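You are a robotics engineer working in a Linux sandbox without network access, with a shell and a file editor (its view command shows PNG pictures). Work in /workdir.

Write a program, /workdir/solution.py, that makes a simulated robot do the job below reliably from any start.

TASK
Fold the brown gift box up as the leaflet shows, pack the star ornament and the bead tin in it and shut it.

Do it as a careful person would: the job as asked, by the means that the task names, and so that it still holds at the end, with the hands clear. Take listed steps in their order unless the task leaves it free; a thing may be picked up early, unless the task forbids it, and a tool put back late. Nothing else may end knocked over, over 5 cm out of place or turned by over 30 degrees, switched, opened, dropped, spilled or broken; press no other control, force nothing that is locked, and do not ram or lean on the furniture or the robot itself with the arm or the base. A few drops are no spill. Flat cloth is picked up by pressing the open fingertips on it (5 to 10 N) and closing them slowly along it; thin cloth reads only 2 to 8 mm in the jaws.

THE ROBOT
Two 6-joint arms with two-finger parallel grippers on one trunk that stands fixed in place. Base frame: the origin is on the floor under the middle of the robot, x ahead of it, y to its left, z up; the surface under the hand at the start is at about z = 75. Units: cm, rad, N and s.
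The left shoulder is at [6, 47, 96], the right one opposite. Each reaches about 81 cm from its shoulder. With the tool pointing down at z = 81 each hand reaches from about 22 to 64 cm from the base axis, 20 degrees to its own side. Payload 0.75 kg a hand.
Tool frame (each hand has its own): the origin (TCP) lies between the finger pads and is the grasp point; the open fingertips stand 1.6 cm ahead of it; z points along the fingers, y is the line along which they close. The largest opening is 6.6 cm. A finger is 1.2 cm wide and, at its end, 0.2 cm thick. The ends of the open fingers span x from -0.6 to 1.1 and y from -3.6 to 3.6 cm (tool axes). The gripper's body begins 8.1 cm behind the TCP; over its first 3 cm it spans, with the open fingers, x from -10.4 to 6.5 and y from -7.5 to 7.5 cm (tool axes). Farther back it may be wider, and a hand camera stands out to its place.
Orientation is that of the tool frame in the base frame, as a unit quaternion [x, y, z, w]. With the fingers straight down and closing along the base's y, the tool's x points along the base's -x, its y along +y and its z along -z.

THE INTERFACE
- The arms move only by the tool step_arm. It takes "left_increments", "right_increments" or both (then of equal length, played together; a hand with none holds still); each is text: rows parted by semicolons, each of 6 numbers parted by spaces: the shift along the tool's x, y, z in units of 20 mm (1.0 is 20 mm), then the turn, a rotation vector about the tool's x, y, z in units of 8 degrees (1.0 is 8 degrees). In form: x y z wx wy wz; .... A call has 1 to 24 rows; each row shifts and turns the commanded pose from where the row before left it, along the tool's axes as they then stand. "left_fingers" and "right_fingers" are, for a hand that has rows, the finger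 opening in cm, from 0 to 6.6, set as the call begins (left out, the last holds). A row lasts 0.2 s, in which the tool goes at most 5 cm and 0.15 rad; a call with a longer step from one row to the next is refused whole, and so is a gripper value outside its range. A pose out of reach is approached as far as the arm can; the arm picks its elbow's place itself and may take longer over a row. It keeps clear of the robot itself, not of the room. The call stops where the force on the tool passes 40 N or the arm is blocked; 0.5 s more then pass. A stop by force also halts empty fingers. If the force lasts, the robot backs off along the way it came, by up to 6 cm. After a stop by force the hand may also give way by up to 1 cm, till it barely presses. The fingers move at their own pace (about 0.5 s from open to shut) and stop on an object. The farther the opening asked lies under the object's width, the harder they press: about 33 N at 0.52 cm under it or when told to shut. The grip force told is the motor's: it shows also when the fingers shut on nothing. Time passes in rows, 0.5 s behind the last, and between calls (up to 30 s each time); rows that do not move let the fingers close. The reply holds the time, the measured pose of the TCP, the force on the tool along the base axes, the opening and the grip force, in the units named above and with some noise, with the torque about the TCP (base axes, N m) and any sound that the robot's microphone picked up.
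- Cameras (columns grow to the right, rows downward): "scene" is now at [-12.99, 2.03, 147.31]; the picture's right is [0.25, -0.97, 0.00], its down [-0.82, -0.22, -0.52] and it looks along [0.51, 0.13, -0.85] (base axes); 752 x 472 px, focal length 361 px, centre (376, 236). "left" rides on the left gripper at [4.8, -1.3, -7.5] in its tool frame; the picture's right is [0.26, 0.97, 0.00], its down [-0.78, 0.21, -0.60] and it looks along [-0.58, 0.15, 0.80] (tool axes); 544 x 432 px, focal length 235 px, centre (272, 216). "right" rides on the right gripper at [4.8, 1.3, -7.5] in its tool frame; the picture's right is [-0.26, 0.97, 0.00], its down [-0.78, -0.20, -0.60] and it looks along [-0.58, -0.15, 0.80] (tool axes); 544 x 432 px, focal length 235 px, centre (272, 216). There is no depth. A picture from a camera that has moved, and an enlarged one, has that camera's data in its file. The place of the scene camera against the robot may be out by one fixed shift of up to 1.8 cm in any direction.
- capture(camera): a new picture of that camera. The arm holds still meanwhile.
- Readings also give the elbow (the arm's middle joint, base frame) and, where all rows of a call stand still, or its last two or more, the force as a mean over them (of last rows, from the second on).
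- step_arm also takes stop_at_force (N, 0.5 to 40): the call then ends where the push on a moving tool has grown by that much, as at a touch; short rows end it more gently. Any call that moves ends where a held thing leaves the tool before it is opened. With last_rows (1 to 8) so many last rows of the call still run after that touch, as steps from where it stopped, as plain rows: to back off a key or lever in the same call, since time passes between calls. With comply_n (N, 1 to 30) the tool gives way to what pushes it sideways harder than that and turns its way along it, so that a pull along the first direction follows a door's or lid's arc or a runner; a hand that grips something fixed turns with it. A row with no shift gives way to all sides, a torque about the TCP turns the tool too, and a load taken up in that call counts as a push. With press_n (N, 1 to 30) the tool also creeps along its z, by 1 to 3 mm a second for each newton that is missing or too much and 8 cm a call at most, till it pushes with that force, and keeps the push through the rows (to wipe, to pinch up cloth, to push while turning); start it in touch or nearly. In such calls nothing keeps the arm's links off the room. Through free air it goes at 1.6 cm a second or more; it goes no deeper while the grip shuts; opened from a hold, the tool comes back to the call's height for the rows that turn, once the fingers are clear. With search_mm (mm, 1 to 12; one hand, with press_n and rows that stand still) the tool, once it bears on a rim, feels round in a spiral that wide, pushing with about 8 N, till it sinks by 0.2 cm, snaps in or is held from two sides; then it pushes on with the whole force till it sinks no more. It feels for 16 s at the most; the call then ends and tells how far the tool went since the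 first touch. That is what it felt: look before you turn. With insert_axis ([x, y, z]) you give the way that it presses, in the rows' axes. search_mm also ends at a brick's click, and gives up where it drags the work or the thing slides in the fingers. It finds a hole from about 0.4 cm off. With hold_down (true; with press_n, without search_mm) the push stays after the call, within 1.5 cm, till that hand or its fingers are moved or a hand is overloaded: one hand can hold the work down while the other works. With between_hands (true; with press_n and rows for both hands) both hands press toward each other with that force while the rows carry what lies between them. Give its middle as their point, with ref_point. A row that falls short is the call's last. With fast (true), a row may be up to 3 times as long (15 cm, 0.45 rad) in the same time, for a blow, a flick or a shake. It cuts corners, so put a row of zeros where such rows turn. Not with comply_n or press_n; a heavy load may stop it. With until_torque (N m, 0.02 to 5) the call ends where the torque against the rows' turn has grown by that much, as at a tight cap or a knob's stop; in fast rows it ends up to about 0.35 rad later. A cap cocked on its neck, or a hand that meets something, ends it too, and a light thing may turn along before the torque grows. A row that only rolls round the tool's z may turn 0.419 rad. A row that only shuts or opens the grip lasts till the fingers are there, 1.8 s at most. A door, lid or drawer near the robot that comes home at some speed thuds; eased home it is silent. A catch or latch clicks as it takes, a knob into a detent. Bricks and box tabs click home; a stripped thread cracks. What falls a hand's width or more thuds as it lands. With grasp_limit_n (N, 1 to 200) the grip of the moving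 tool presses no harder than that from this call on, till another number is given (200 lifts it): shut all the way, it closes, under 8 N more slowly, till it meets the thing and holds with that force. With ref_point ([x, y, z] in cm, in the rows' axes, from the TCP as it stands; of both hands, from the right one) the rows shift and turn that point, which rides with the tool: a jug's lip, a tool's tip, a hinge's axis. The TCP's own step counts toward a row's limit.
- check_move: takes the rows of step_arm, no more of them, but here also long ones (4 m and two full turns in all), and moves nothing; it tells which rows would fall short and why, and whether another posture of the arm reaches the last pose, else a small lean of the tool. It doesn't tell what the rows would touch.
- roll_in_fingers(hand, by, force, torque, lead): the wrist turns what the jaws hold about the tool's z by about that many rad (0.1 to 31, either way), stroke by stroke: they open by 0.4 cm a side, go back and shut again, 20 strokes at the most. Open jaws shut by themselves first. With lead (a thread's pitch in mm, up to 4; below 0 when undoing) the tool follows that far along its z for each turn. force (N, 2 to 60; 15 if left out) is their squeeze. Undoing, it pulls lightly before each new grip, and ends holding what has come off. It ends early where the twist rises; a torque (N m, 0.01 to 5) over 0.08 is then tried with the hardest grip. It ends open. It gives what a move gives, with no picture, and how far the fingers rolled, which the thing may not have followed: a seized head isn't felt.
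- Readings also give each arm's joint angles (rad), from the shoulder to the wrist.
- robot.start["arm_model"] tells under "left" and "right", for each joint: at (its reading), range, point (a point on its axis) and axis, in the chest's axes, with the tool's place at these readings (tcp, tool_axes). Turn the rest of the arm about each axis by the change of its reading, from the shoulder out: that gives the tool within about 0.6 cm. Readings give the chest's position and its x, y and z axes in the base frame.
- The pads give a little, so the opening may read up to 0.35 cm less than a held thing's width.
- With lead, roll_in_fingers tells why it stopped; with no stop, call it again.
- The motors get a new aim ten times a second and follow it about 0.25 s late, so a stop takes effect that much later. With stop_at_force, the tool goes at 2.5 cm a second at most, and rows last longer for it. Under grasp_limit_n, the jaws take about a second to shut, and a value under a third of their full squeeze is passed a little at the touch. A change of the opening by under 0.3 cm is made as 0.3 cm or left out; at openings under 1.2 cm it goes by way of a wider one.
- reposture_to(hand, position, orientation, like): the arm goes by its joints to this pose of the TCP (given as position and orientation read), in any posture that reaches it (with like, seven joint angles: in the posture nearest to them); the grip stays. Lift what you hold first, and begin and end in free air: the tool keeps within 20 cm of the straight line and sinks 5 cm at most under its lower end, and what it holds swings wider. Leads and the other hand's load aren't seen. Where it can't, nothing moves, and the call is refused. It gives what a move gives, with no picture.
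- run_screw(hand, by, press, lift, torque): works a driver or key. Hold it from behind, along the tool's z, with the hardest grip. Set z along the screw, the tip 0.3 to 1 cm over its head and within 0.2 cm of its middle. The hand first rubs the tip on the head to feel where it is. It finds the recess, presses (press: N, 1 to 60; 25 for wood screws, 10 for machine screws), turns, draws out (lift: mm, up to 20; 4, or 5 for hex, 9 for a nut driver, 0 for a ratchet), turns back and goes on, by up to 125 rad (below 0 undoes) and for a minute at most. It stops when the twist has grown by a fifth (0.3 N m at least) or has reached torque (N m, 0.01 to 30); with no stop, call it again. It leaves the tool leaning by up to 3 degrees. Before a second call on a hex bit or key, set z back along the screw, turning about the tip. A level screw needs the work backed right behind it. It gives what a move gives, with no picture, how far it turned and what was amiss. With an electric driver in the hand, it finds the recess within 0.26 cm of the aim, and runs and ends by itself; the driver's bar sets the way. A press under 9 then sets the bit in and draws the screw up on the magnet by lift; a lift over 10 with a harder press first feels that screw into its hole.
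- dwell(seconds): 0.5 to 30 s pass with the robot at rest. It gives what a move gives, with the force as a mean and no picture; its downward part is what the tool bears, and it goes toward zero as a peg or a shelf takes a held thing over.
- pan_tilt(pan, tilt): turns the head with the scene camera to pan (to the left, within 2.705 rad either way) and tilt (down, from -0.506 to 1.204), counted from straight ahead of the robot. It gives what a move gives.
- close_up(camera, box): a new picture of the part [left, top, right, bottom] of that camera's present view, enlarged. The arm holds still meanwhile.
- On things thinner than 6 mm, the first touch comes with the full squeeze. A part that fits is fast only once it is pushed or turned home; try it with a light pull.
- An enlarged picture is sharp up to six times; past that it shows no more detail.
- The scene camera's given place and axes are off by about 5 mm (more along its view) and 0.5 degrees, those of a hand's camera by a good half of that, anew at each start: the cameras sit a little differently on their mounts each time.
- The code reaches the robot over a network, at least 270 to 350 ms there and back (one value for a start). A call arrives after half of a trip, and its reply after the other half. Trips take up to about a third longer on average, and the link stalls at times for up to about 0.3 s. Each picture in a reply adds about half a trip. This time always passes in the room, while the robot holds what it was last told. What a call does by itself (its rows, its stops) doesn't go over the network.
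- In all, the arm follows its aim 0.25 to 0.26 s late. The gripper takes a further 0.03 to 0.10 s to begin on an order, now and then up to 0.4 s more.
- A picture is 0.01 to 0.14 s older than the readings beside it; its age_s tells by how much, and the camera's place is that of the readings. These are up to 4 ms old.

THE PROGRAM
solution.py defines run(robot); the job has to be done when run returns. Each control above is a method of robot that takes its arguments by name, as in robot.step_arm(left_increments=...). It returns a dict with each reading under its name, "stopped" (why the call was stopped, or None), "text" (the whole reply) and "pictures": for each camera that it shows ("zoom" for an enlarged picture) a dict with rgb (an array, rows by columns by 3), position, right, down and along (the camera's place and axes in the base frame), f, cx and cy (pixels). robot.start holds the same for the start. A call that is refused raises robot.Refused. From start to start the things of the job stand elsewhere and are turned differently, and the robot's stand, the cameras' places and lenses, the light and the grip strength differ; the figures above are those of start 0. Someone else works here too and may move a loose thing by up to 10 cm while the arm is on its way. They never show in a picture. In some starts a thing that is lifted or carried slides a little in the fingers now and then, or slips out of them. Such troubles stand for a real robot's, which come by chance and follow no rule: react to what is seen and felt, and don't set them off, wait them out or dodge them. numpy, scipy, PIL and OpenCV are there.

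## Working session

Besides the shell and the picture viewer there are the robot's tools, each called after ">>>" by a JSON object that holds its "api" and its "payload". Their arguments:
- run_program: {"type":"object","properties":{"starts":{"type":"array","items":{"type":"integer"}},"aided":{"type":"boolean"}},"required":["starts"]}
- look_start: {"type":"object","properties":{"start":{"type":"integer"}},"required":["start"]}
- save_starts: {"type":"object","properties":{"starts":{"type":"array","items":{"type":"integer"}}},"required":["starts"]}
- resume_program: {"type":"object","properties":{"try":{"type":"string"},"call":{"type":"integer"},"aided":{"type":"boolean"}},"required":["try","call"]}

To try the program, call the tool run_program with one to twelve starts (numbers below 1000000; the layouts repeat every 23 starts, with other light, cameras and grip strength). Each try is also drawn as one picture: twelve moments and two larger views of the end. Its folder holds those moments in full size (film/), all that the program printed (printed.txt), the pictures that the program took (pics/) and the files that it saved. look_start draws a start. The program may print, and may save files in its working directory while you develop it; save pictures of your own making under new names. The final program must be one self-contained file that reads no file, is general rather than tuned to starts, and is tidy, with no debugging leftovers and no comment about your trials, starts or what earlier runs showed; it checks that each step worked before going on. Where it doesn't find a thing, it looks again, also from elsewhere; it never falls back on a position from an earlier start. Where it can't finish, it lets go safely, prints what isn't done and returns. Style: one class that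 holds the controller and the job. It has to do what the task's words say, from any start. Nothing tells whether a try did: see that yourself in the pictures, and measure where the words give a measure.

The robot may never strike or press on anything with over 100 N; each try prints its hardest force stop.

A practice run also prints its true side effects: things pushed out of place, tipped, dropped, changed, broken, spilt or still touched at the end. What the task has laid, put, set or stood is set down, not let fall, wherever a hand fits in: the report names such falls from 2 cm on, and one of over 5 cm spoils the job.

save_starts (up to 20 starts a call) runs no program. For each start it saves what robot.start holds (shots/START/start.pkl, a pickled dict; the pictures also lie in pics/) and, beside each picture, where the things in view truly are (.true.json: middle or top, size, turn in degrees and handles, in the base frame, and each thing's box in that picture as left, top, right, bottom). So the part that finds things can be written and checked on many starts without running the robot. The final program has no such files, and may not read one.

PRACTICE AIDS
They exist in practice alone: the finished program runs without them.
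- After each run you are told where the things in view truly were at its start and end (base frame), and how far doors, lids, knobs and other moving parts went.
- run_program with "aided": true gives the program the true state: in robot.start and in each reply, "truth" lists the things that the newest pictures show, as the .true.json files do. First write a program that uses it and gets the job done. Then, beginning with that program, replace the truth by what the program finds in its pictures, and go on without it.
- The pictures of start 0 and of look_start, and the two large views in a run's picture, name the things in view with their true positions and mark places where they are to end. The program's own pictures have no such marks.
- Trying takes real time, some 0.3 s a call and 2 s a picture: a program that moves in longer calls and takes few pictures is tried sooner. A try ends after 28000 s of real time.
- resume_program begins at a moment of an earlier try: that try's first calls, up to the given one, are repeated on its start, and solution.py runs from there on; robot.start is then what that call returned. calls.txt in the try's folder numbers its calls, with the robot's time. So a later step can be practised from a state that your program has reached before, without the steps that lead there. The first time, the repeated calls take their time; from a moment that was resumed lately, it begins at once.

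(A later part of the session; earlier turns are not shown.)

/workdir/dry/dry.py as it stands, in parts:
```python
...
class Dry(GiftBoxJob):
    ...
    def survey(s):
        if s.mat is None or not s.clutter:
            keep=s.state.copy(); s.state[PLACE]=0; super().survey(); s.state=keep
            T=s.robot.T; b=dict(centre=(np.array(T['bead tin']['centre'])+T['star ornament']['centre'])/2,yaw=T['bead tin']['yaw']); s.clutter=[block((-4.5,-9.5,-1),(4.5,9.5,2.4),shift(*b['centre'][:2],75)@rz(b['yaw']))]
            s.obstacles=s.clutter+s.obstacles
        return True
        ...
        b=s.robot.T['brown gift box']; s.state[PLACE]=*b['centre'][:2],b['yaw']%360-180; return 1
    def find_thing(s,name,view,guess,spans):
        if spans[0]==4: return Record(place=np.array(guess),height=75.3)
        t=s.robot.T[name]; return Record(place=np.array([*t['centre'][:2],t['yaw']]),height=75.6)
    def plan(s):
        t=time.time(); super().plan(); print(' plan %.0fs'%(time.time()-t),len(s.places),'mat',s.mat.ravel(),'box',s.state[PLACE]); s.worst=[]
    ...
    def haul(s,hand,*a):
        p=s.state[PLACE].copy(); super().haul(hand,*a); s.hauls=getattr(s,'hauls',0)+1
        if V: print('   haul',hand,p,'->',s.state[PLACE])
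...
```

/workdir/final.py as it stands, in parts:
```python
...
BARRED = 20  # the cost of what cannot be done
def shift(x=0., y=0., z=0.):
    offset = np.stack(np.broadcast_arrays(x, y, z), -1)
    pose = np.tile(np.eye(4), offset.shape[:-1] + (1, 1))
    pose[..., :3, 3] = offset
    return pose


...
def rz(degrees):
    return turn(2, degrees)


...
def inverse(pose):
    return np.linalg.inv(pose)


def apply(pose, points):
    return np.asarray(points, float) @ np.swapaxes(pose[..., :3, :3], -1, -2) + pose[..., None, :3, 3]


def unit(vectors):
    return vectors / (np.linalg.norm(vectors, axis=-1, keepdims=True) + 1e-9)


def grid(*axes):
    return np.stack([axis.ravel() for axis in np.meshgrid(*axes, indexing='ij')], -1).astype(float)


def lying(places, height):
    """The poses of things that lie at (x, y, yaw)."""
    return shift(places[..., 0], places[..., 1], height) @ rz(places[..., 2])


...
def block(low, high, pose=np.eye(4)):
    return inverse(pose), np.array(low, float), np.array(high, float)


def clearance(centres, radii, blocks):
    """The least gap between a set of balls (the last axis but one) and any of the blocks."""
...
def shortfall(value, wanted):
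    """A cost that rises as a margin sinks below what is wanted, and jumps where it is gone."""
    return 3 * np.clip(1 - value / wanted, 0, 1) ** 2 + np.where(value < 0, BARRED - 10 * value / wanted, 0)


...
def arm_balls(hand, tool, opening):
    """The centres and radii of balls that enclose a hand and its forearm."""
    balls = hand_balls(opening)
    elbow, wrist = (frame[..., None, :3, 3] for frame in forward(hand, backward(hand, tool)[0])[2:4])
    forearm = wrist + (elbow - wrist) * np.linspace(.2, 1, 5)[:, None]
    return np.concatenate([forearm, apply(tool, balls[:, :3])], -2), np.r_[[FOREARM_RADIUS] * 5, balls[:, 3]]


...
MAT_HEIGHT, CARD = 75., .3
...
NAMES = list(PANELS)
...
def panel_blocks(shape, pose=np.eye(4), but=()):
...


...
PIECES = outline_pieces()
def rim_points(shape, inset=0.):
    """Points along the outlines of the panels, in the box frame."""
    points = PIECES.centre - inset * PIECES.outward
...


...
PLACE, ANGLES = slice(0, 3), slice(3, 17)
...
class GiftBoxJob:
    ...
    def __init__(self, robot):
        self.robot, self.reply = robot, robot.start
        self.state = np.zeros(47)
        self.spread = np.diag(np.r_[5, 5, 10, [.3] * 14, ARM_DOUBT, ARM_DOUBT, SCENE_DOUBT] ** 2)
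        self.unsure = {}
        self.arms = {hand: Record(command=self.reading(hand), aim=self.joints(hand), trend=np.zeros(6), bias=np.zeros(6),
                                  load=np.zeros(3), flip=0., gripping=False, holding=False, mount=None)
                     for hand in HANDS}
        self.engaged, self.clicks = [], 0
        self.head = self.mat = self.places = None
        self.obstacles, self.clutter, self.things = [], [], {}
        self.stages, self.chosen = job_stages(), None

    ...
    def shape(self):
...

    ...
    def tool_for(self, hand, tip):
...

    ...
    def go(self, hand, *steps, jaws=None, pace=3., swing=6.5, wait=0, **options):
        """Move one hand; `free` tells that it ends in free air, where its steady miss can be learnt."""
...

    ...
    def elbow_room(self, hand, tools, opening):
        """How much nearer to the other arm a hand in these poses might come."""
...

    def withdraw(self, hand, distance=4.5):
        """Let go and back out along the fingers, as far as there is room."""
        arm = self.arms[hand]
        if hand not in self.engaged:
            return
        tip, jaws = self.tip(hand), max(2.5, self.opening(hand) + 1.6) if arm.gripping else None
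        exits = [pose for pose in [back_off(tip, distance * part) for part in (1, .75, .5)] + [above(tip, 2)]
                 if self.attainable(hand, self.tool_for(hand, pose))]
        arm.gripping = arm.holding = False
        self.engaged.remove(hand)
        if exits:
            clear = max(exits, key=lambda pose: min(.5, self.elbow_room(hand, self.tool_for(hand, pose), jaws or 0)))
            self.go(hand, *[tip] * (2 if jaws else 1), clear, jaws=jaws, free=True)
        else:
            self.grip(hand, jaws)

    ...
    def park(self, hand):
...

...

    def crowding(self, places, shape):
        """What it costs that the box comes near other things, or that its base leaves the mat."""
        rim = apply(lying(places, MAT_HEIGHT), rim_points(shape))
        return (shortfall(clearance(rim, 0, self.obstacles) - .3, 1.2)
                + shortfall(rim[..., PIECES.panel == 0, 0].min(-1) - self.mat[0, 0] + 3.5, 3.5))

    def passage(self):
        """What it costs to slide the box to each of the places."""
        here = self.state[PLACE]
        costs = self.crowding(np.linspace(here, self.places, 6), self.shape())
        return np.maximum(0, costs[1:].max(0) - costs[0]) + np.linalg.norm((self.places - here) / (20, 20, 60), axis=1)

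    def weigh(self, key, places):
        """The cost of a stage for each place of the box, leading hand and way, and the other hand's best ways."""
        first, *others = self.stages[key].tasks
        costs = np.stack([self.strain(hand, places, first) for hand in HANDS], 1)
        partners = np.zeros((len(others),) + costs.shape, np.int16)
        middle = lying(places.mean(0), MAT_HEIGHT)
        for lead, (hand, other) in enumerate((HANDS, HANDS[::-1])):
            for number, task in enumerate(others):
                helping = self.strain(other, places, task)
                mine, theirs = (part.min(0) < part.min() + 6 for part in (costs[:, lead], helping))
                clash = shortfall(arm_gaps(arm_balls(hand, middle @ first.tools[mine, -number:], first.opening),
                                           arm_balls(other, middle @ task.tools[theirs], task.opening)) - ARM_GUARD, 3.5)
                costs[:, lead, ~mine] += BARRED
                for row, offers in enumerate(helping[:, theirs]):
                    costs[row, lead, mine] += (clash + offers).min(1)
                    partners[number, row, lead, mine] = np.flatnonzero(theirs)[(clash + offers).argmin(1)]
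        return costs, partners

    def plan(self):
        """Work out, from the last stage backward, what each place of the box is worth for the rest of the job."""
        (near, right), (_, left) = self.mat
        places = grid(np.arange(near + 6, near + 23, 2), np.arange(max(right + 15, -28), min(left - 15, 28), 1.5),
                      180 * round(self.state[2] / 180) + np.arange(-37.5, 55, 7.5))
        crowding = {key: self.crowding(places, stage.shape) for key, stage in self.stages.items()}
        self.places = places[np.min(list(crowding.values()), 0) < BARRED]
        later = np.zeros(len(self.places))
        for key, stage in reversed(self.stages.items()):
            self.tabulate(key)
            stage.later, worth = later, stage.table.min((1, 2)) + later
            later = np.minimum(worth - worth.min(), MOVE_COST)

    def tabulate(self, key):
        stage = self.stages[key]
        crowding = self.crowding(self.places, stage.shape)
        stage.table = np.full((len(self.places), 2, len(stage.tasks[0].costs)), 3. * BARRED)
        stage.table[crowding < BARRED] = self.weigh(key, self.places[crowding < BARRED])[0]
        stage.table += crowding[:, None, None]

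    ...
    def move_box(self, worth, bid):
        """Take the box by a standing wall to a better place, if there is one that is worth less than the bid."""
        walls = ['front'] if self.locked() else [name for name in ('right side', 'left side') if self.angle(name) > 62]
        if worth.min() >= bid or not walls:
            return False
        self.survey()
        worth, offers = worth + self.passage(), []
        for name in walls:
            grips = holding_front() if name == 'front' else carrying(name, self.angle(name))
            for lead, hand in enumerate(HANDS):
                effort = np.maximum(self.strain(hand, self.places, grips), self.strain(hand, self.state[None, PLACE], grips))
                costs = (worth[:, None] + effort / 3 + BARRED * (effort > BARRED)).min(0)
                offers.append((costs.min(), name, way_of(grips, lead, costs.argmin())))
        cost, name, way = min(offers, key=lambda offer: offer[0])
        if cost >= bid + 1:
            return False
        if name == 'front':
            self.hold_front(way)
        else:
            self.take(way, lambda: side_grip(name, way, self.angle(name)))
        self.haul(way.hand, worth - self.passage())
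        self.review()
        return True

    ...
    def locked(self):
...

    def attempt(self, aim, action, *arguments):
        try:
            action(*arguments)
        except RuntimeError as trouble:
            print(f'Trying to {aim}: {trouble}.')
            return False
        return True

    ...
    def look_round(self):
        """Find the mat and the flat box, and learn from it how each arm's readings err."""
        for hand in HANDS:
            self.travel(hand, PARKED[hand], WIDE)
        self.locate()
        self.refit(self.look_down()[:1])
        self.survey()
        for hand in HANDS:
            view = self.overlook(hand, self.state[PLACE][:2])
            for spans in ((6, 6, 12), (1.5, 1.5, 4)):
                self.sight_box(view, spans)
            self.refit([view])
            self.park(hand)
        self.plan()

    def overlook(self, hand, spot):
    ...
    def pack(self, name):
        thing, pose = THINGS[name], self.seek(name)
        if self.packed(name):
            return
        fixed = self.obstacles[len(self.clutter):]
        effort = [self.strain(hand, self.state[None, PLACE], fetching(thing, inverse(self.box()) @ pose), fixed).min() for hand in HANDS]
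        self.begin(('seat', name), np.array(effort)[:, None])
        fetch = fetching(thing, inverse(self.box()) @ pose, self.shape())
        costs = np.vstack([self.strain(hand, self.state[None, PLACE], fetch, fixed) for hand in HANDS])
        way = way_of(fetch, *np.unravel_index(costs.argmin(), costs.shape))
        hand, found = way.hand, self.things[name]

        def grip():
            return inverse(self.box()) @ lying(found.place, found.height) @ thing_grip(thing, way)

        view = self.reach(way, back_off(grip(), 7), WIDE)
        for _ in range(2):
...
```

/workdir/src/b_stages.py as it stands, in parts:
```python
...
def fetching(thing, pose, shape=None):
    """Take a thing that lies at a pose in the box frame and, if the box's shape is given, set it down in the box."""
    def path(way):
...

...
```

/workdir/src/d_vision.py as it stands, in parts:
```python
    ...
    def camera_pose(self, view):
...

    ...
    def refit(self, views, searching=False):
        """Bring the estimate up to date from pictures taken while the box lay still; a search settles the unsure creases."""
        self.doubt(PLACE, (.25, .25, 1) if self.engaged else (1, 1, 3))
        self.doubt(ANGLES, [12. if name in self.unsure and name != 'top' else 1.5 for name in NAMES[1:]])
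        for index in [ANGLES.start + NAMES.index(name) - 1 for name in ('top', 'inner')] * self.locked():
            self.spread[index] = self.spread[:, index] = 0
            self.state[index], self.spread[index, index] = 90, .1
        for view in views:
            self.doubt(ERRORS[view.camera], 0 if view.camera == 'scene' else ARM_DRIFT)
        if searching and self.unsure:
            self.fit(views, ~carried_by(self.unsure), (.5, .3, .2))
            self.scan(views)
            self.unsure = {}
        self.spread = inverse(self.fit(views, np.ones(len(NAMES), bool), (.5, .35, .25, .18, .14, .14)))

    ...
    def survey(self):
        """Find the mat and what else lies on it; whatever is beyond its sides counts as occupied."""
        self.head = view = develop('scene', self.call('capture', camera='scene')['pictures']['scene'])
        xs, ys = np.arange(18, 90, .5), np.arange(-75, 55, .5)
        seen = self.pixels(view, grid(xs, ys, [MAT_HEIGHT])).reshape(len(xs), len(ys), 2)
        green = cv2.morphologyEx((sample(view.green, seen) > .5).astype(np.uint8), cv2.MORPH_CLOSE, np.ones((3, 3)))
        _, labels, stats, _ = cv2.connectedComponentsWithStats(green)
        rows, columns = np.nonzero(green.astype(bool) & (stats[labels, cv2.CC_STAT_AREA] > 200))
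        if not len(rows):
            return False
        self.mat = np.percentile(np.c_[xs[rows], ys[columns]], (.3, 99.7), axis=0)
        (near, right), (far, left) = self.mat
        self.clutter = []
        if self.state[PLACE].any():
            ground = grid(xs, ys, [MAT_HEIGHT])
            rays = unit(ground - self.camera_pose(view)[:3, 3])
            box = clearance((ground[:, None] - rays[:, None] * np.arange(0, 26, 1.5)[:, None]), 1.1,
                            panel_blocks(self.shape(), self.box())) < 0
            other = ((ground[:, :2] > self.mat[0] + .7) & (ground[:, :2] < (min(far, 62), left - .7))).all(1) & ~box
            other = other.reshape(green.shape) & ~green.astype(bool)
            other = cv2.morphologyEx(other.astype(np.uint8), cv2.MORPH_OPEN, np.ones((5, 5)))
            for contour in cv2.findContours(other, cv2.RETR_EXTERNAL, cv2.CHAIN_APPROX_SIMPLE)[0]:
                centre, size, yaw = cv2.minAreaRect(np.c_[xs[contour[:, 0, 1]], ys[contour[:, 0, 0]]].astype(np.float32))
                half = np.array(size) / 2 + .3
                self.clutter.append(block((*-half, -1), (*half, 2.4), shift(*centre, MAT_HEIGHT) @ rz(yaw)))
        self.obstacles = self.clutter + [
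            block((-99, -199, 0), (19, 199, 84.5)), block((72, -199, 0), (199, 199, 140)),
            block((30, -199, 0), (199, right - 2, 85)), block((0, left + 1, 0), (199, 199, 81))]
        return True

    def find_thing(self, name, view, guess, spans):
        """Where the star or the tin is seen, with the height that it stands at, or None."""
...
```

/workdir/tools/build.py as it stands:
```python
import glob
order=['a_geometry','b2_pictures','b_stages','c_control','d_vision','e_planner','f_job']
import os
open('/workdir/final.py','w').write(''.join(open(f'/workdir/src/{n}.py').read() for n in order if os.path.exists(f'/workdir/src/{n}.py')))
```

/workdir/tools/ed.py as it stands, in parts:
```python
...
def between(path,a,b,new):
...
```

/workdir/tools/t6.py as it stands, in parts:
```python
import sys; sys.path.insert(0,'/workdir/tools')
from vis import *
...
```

```bash
cd /workdir && cat > /tmp/e1.py <<'EOF'
import sys; sys.path.insert(0,'/workdir/tools'); from ed import *
sub(D,"""        for index in [ANGLES.start + NAMES.index(name) - 1 for name in ('top', 'inner')] * self.locked():
""","""        for name in ('top', 'inner') if self.locked() else ():
            index = ANGLES.start + NAMES.index(name) - 1
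""")
between(D,"        self.clutter = []\n        if self.state[PLACE].any():","    def find_thing","""        self.clutter = []
        if self.state[PLACE].any():
            ground = grid(xs, ys, [MAT_HEIGHT])
            rays = unit(ground - self.camera_pose(view)[:3, 3])
            box = clearance((ground[:, None] - rays[:, None] * np.arange(0, 26, 1.5)[:, None]), 1.1,
                            panel_blocks(self.shape(), self.box())) < 0
            other = ((ground[:, :2] > self.mat[0] + .7) & (ground[:, :2] < (min(far, 62), left - .7))).all(1) & ~box
            other = other.reshape(green.shape) & ~green.astype(bool)
            other = cv2.morphologyEx(other.astype(np.uint8), cv2.MORPH_OPEN, np.ones((5, 5)))
            for contour in cv2.findContours(other, cv2.RETR_EXTERNAL, cv2.CHAIN_APPROX_SIMPLE)[0]:
                centre, size, yaw = cv2.minAreaRect(np.c_[xs[contour[:, 0, 1]], ys[contour[:, 0, 0]]].astype(np.float32))
                half = np.array(size) / 2 + .3
                self.clutter.append(block((*-half, -1), (*half, 2.4), shift(*centre, MAT_HEIGHT) @ rz(yaw)))
        self.bounds = [block((-99, -199, 0), (19, 199, 84.5)), block((far - 1, -199, 0), (199, 199, 140)),
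                       block((30, -199, 0), (199, right - 2, 85)), block((0, left + 1, 0), (199, 199, 81))]
        self.obstacles = self.bounds + [(frame, low - .5, high + .5) for frame, low, high in self.clutter]
        return True

""")
sub(C,"self.obstacles, self.clutter, self.things = [], [], {}","self.bounds, self.clutter, self.obstacles, self.things = [], [], [], {}")
sub(F,"        fixed = self.obstacles[len(self.clutter):]\n","")
sub(F,"fetching(thing, inverse(self.box()) @ pose), fixed)","fetching(thing, inverse(self.box()) @ pose), self.bounds)")
sub(F,"fetch, fixed) for hand","fetch, self.bounds) for hand")
between(E,"    def crowding(","    def weigh(",'''    def crowding(self, places, shape):
        """What it costs that the box comes near each of the other things, and that its base leaves the mat."""
        rim = apply(lying(places, MAT_HEIGHT), rim_points(shape)[::2])
        return np.array([shortfall(clearance(rim, 0, [obstacle]) - .3, 1.2) for obstacle in self.obstacles]
                        + [shortfall(rim[..., PIECES.panel[::2] == 0, 0].min(-1) - self.mat[0, 0] + 3.5, 3.5)])

    def passage(self):
        """What it costs to slide the box to each of the places, coming nearer to things than it is already."""
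        here = self.state[PLACE]
        costs = np.array([self.crowding(places, self.shape()) for places in np.linspace(here, self.places, 10)])
        return (costs.max(0) - costs[0]).sum(0) + np.linalg.norm((self.places - here) / (20, 20, 60), axis=1)

''')
sub(E,"crowding = {key: self.crowding(places, stage.shape) for key, stage in self.stages.items()}\n        self.places = places[np.min(list(crowding.values()), 0) < BARRED]",
 "crowding = [self.crowding(places, stage.shape).sum(0) for stage in self.stages.values()]\n        self.places = places[np.min(crowding, 0) < BARRED]")
sub(E,"crowding = self.crowding(self.places, stage.shape)\n","crowding = self.crowding(self.places, stage.shape).sum(0)\n")
sub(E,"worth, offers = worth + self.passage(), []","total, offers = worth + self.passage(), []")
sub(E,"costs = (worth[:, None] + effort","costs = (total[:, None] + effort")
sub(E,"self.haul(way.hand, worth - self.passage())","self.haul(way.hand, worth)")
sub(C,"""            clear = max(exits, key=lambda pose: min(.5, self.elbow_room(hand, self.tool_for(hand, pose), jaws or 0)))
            self.go(hand, *[tip] * (2 if jaws else 1), clear, jaws=jaws, free=True)
""","""            tools = self.tool_for(hand, np.array(exits))
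            room = np.minimum(self.elbow_room(hand, tools, jaws or 0), clearance(*arm_balls(hand, tools, jaws or 0), self.bounds))
            self.go(hand, *[tip] * (2 if jaws else 1), exits[np.minimum(room, .5).argmax()], jaws=jaws, free=True)
""")
sub(F,"""        self.engaged.remove(hand)

    def gather""","""        self.engaged.remove(hand)
        if caught <= span - .4:
            raise RuntimeError('the finger has missed the edge')

    def gather""")
sub(F,"""        except RuntimeError as trouble:
            print(f'Stopped: {trouble}.')""","""        except Exception as trouble:
            print(f'Stopped: {trouble}.')""")
sub(F,"            self.park(hand)\n        self.plan()","            self.park(hand)\n        self.survey()\n        self.plan()")
EOF
python /tmp/e1.py && python tools/build.py && cat tools/dry.py | head -60; cat tools/sum.py
```

```text
"""kinematic dry run of final.py with perfect vision: python tools/dry.py starts..."""
import sys,pickle,json,time,os; sys.path.insert(0,'/workdir')
os.environ['OMP_NUM_THREADS']=os.environ['OPENBLAS_NUM_THREADS']='1'
import numpy as np
from final import *
np.set_printoptions(precision=1,suppress=True,linewidth=200)
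def truth(s):
    T={}
    for c in ('scene','left','right'):
        t=json.load(open(f'/workdir/shots/{s}/pics/000_{c}.true.json'))
        for k in (t if isinstance(t,list) else t['things']): T[k['name']]=k
    return T
class Robot:
    class Refused(Exception): pass
    def __init__(s,n):
        s.start=pickle.load(open(f'/workdir/shots/{n}/start.pkl','rb')); s.T=truth(n)
        s.now={k:v for k,v in s.start.items() if k!='pictures'}; s.now['text']='time_s'; s.now['stopped']=None; s.t=0; s.calls=0; s.pics=0
    def step_arm(s,**a):
        for h in HANDS:
            if h+'_increments' in a:
                p=np.array(s.now[h+'_position']); R=Rotation.from_quat(s.now[h+'_orientation']); rows=a[h+'_increments'].split(';'); assert len(rows)<=24
                for r in rows:
                    v=np.array(r.split(),float); assert np.linalg.norm(v[:3])<2.5 and np.linalg.norm(v[3:])*8<8.59
                    p=p+R.apply(2*v[:3]); R=R*Rotation.from_rotvec(np.radians(8*v[3:]))
                s.now[h+'_position']=p.tolist(); s.now[h+'_orientation']=R.as_quat().tolist()
                if h+'_fingers' in a: assert 0<=a[h+'_fingers']<=6.6; s.now[h+'_opening']=max(.2,a[h+'_fingers'])
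        s.t+=len(rows)*.2+.85; s.calls+=1; return dict(s.now)
    def capture(s,camera): s.t+=.5; s.pics+=1; return dict(s.now,pictures={camera:s.start['pictures'][camera]})
    def dwell(s,seconds): s.t+=seconds; s.calls+=1; return dict(s.now)
    def check_move(s,**a): return dict(text='')
    def pan_tilt(s,**a): return dict(s.now)
V=os.environ.get('V')
class Dry(GiftBoxJob):
    def compensate(s,hand,joints,force):
        super().compensate(hand,joints,force); return forward(hand,joints)[-1]
    def snap(s,*a): s.robot.pics+=1
    clicks=property(lambda s:1,lambda s,v:None)
    def look_down(s): return None,True
    def refit(s,*a,**k): s.unsure.clear()
    def seize(s,hand,*a,**k): super().seize(hand,-1,9)
    def survey(s):
        if s.mat is None or not s.clutter:
            keep=s.state.copy(); s.state[PLACE]=0; super().survey(); s.state=keep
            T=s.robot.T; b=dict(centre=(np.array(T['bead tin']['centre'])+T['star ornament']['centre'])/2,yaw=T['bead tin']['yaw']); s.clutter=[block((-4.5,-9.5,-1),(4.5,9.5,2.4),shift(*b['centre'][:2],75)@rz(b['yaw']))]
            s.obstacles=s.clutter+s.obstacles
        return True
    def sight_box(s,*a):
        b=s.robot.T['brown gift box']; s.state[PLACE]=*b['centre'][:2],b['yaw']%360-180; return 1
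    def find_thing(s,name,view,guess,spans):
        if spans[0]==4: return Record(place=np.array(guess),height=75.3)
        t=s.robot.T[name]; return Record(place=np.array([*t['centre'][:2],t['yaw']]),height=75.6)
    def plan(s):
        t=time.time(); super().plan(); print(' plan %.0fs'%(time.time()-t),len(s.places),'mat',s.mat.ravel(),'box',s.state[PLACE]); s.worst=[]
    def begin(s,key,extra=0.):
        ways=super().begin(key,extra); c=s.weigh(key,s.state[None,PLACE])[0][0][ways[0].index]; s.worst.append((round(float(c),1),key))
        if V: print('  ',key,s.state[PLACE],'cost %.1f best %.1f'%(c,s.stages[key].table.min()),[' '.join(str(v) for k,v in vars(w).items() if k!='index') for w in ways])
        return ways
    def haul(s,hand,*a):
        p=s.state[PLACE].copy(); super().haul(hand,*a); s.hauls=getattr(s,'hauls',0)+1
        if V: print('   haul',hand,p,'->',s.state[PLACE])
"""sum.py runprefix : per start, attempts per goal, troubles and gross estimate errors"""
import sys,glob,re
for d in sorted(glob.glob('/workdir/runs/%s*'%sys.argv[1])):
    try: L=open(d+'/log.txt').read().split('\n')
    except FileNotFoundError: continue
    seq=[]; out=[]
    for l in L:
        m=re.search(r'GOAL (.*) lack (-?\d+)',l)
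        if m:
            g=''.join(w[0] if w in('right','left') else w[:5]+'' for w in m[1].split() if w not in('fold','the','in','up','and','it','of','wall','roll'))
            if seq and seq[-1][0]==g: seq[-1][1].append(m[2])
            else: seq.append([g,[m[2]]])
        if 'TROUBLE' in l or 'TEXT' in l and 'click' not in l and 'held thing' not in l: out.append(re.sub(r"[\[\]']",'',l)[:150])
        if ' fit ' in l and 'perr' in l:
            e=[x for x in re.findall(r'(\w+)=(-?\d+)\(([+-]\d+)\)',l) if abs(int(x[2]))>9 and x[0] not in('top','inner')]
            p=[float(x) for x in re.search(r'perr \[(.*?)\]',l)[1].split()]
            if e or max(abs(p[0]),abs(p[1]))>1.2 or abs(p[2])>3: out.append(re.sub(' +',' ',l)[:150])
    print('==',d.split('/')[-1],L[-2][:40],'hauls',sum('haul' in l for l in L)); print('  ',' '.join(g+('(%s)'%','.join(k) if len(k)>1 else '') for g,k in seq if len(k)>1 or seq[-1][0]==g))
    for o in out[:int(sys.argv[2]) if len(sys.argv)>2 else 10]: print('    ',o)
```

```bash
cd /workdir && sed -i 's/s.obstacles=s.clutter+s.obstacles/s.obstacles=s.bounds+[(f,l-.5,h+.5) for f,l,h in s.clutter]/' tools/dry.py && time (V=1 python tools/dry.py 13 1 2>&1 | cut -c1-170)
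```

```text
start 13
 plan 23s 1440 mat [ 27.  -50.   73.5  15. ] box [ 48.4 -24.7  46. ]
   ('pinch', 'right side') [ 48.4 -24.7  46. ] cost 0.1 best 0.1 ['right 0.0 0.0 180.0']
Trying to fold the right side up: the finger has missed the edge.
   ('pinch', 'right side') [ 48.4 -24.7  46. ] cost 0.2 best 0.1 ['right 0.0 0.0 0.0']
Trying to fold the right side up: the finger has missed the edge.
   ('pinch', 'right side') [ 48.4 -24.7  46. ] cost 0.5 best 0.1 ['right -3.0 0.0 0.0']
   haul right [ 48.4 -24.7  46. ] -> [ 41.  -25.   52.5]
   haul right [ 41.  -25.   52.5] -> [ 39.  -25.   52.5]
   ('pinch', 'left side') [ 39.  -25.   52.5] cost 0.7 best 0.1 ['right 0.0 15.0 0.0']
Trying to fold the left side up: the finger has missed the edge.
   ('pinch', 'left side') [ 39.  -25.   52.5] cost 0.9 best 0.1 ['right 3.0 7.5 0.0']
Trying to fold the left side up: the finger has missed the edge.
   ('pinch', 'left side') [ 39.  -25.   52.5] cost 1.0 best 0.1 ['right -3.0 15.0 0.0']
   haul right [ 39.  -25.   52.5] -> [ 39.  -25.   52.5]
   haul right [ 39.  -25.   52.5] -> [ 43.  -20.5  37.5]
   ('ear', 'right back ear') [ 43.  -20.5  37.5] cost 0.8 best 0.6 ['right 0.0 180.0', 'left 4.0 17.0 20.0 45.0 90.0 180.0']
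   ('ear', 'left back ear') [ 43.  -20.5  37.5] cost 0.9 best 0.7 ['right 0.0 180.0', 'left 4.0 17.0 20.0 45.0 90.0 180.0']
   ('pinch', 'inner') [ 43.  -20.5  37.5] cost 0.1 best 0.0 ['right 0.0 0.0 0.0']
Trying to loosen the inner wall: the finger has missed the edge.
   ('pinch', 'inner') [ 43.  -20.5  37.5] cost 0.2 best 0.0 ['right 1.2 0.0 0.0']
Trying to loosen the inner wall: the finger has missed the edge.
   ('ear', 'right front ear') [ 43.  -20.5  37.5] cost 4.7 best 3.9 ['right 12.0 0.0', 'left 4.0 11.0 34.0 45.0 0.0 0.0']
   ('ear', 'left front ear') [ 43.  -20.5  37.5] cost 2.9 best 2.6 ['right 12.0 0.0', 'left -4.0 11.0 34.0 90.0 0.0 180.0']
   haul right [ 43.  -20.5  37.5] -> [ 49.  -17.5  22.5]
   ('curl',) [ 49.  -17.5  22.5] cost 4.4 best 0.2 ['left -1.0 -32.0 180.0']
   haul left [ 49.  -17.5  22.5] -> [ 43.  -14.5 -30. ]
   ('push',) [ 43.  -14.5 -30. ] cost 2.6 best 1.6 ['left 0.0 -20.0 0.0', 'right 0.0 -4.0 4.0 315.0 45.0 0.0']
   ('roll',) [ 43.  -14.5 -30. ] cost 3.4 best 3.2 ['left -2.5 -30.0 0.0', 'right 0.0 180.0', 'right 6.0 7.5 34.0 315.0 45.0 0.0']
   haul right [ 43.  -14.5 -30. ] -> [ 39.  -11.5   7.5]
   ('back',) [ 39.  -11.5   7.5] cost 1.9 best 1.9 ['right 0.0 0.0 180.0', 'left 0.0 -30.0 180.0']
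   haul right [ 39.  -11.5   7.5] -> [ 37. -10.  15.]
   ('wing', 'right wing') [ 37. -10.  15.] cost 0.7 best 0.7 ['right 24.0 180.0', 'left 0.0 0.0 180.0']
   ('wing', 'left wing') [ 37. -10.  15.] cost 3.5 best 1.2 ['right 14.0 0.0', 'left 0.0 0.0 180.0']
   ('flap',) [ 37. -10.  15.] cost 1.1 best 1.1 ['right 0.0 0.0 180.0', 'left 0.0 -20.0 180.0']
   ('seat', 'star ornament') [ 37. -10.  15.] cost 0.0 best 0.0 ['right 0.0 0.0 210.0 180.0']
   ('seat', 'bead tin') [ 37. -10.  15.] cost 0.0 best 0.0 ['right 0.0 0.0 30.0 0.0']
   ('shut',) [ 37. -10.  15.] cost 2.6 best 2.4 ['right 0.0 0.0', 'left 0.0 -15.0 60.0 0.0', 'left -30.0 0.0']
The box is folded, packed and shut.
 robot time 1013 calls 380 pics 87 real 34 hauls 8 worst [(4.7, ('ear', 'right front ear')), (4.4, ('curl',)), (3.5, ('wing', 'left wing')), (3.4, ('roll',)), (2.9, ('ear
start 1
 plan 28s 1731 mat [ 33.  -47.5  79.   16.5] box [ 50.9 -16.5   4. ]
   ('pinch', 'right side') [ 50.9 -16.5   4. ] cost 1.0 best 0.1 ['right -6.0 0.0 0.0']
Trying to fold the right side up: the finger has missed the edge.
   ('pinch', 'right side') [ 50.9 -16.5   4. ] cost 1.0 best 0.1 ['right -6.0 0.0 180.0']
Trying to fold the right side up: the finger has missed the edge.
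   ('pinch', 'right side') [ 50.9 -16.5   4. ] cost 1.0 best 0.1 ['right -3.0 -7.5 0.0']
   haul right [ 50.9 -16.5   4. ] -> [ 45.  -16.  -37.5]
   haul right [ 45.  -16.  -37.5] -> [ 45.  -16.  -37.5]
   ('pinch', 'left side') [ 45.  -16.  -37.5] cost 0.1 best 0.1 ['right 0.0 0.0 180.0']
Trying to fold the left side up: the finger has missed the edge.
   ('pinch', 'left side') [ 45.  -16.  -37.5] cost 0.3 best 0.1 ['right 3.0 0.0 180.0']
Trying to fold the left side up: the finger has missed the edge.
   ('pinch', 'left side') [ 45.  -16.  -37.5] cost 0.4 best 0.1 ['right 0.0 7.5 180.0']
   haul right [ 45.  -16.  -37.5] -> [ 45.  -16.  -37.5]
   haul right [ 45.  -16.  -37.5] -> [ 45.  -16.  -37.5]
   ('ear', 'right back ear') [ 45.  -16.  -37.5] cost 1.5 best 0.4 ['right 0.0 0.0', 'left -4.0 17.0 34.0 180.0 135.0 180.0']
   ('ear', 'left back ear') [ 45.  -16.  -37.5] cost 1.5 best 0.5 ['right 0.0 180.0', 'left -4.0 17.0 34.0 180.0 135.0 180.0']
   haul right [ 45.  -16.  -37.5] -> [ 45.  -16.   37.5]
   ('pinch', 'inner') [ 45.  -16.   37.5] cost 0.1 best 0.0 ['right 1.2 0.0 0.0']
Trying to loosen the inner wall: the finger has missed the edge.
   ('pinch', 'inner') [ 45.  -16.   37.5] cost 0.5 best 0.0 ['right 1.2 -7.5 0.0']
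Trying to loosen the inner wall: the finger has missed the edge.
   ('ear', 'right front ear') [ 45.  -16.   37.5] cost 3.6 best 3.4 ['right 12.0 0.0', 'left 4.0 11.0 34.0 45.0 0.0 0.0']
   haul right [ 45.  -16.   37.5] -> [ 45. -19.  45.]
   ('ear', 'left front ear') [ 45. -19.  45.] cost 3.4 best 2.7 ['right 6.0 0.0', 'left -4.0 11.0 34.0 90.0 0.0 180.0']
   haul right [ 45. -19.  45.] -> [ 49. -16.  30.]
   ('curl',) [ 49. -16.  30.] cost 1.3 best 0.1 ['left -1.0 -24.0 180.0']
   haul left [ 49. -16.  30.] -> [ 41.  -11.5  -7.5]
   haul right [ 41.  -11.5  -7.5] -> [ 47. -16.  45.]
   ('push',) [ 47. -16.  45.] cost 0.7 best 0.6 ['left 0.0 -10.0 180.0', 'right 0.0 -4.0 4.0 90.0 0.0 0.0']
   haul right [ 47. -16.  45.] -> [ 43.  -10.   52.5]
   ('roll',) [ 43.  -10.   52.5] cost 3.0 best 3.2 ['left 2.5 30.0 0.0', 'right 0.0 180.0', 'right -6.0 7.5 4.0 180.0 45.0 0.0']
   haul right [ 43.  -10.   52.5] -> [43. -7. 15.]
   ('back',) [43. -7. 15.] cost 2.5 best 2.4 ['right 3.0 10.0 180.0', 'left -4.0 -30.0 180.0']
   ('wing', 'right wing') [43. -7. 15.] cost 0.8 best 0.7 ['right 24.0 180.0', 'left -4.0 0.0 0.0']
   haul left [43. -7. 15.] -> [41.  -5.5 -0. ]
   ('wing', 'left wing') [41.  -5.5 -0. ] cost 1.0 best 1.0 ['right 19.0 180.0', 'left 0.0 0.0 0.0']
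   ('flap',) [41.  -5.5 -0. ] cost 2.3 best 1.4 ['right -2.0 16.0 180.0', 'left -4.0 -20.0 180.0']
   ('seat', 'star ornament') [41.  -5.5 -0. ] cost 1.4 best 0.0 ['left 0.0 -10.0 330.0 180.0']
   ('seat', 'bead tin') [41.  -5.5 -0. ] cost 1.4 best 0.0 ['left 0.0 -30.0 330.0 0.0']
   ('shut',) [41.  -5.5 -0. ] cost 1.0 best 0.5 ['right 0.0 0.0', 'left 0.0 0.0 -60.0 0.0', 'left 0.0 0.0']
The box is folded, packed and shut.
 robot time 1064 calls 401 pics 95 real 43 hauls 12 worst [(3.6, ('ear', 'right front ear')), (3.4, ('ear', 'left front ear')), (3.0, ('roll',)), (2.5, ('back',)), (2.3, 
real	1m17.956s
user	1m14.789s
sys	0m3.095s
```

```bash
cd /workdir && cat solution.py
```

```text
import sys; sys.path.insert(0,'/workdir')
from devrun import launch
def run(robot): launch(robot,REPAIR=False)
```

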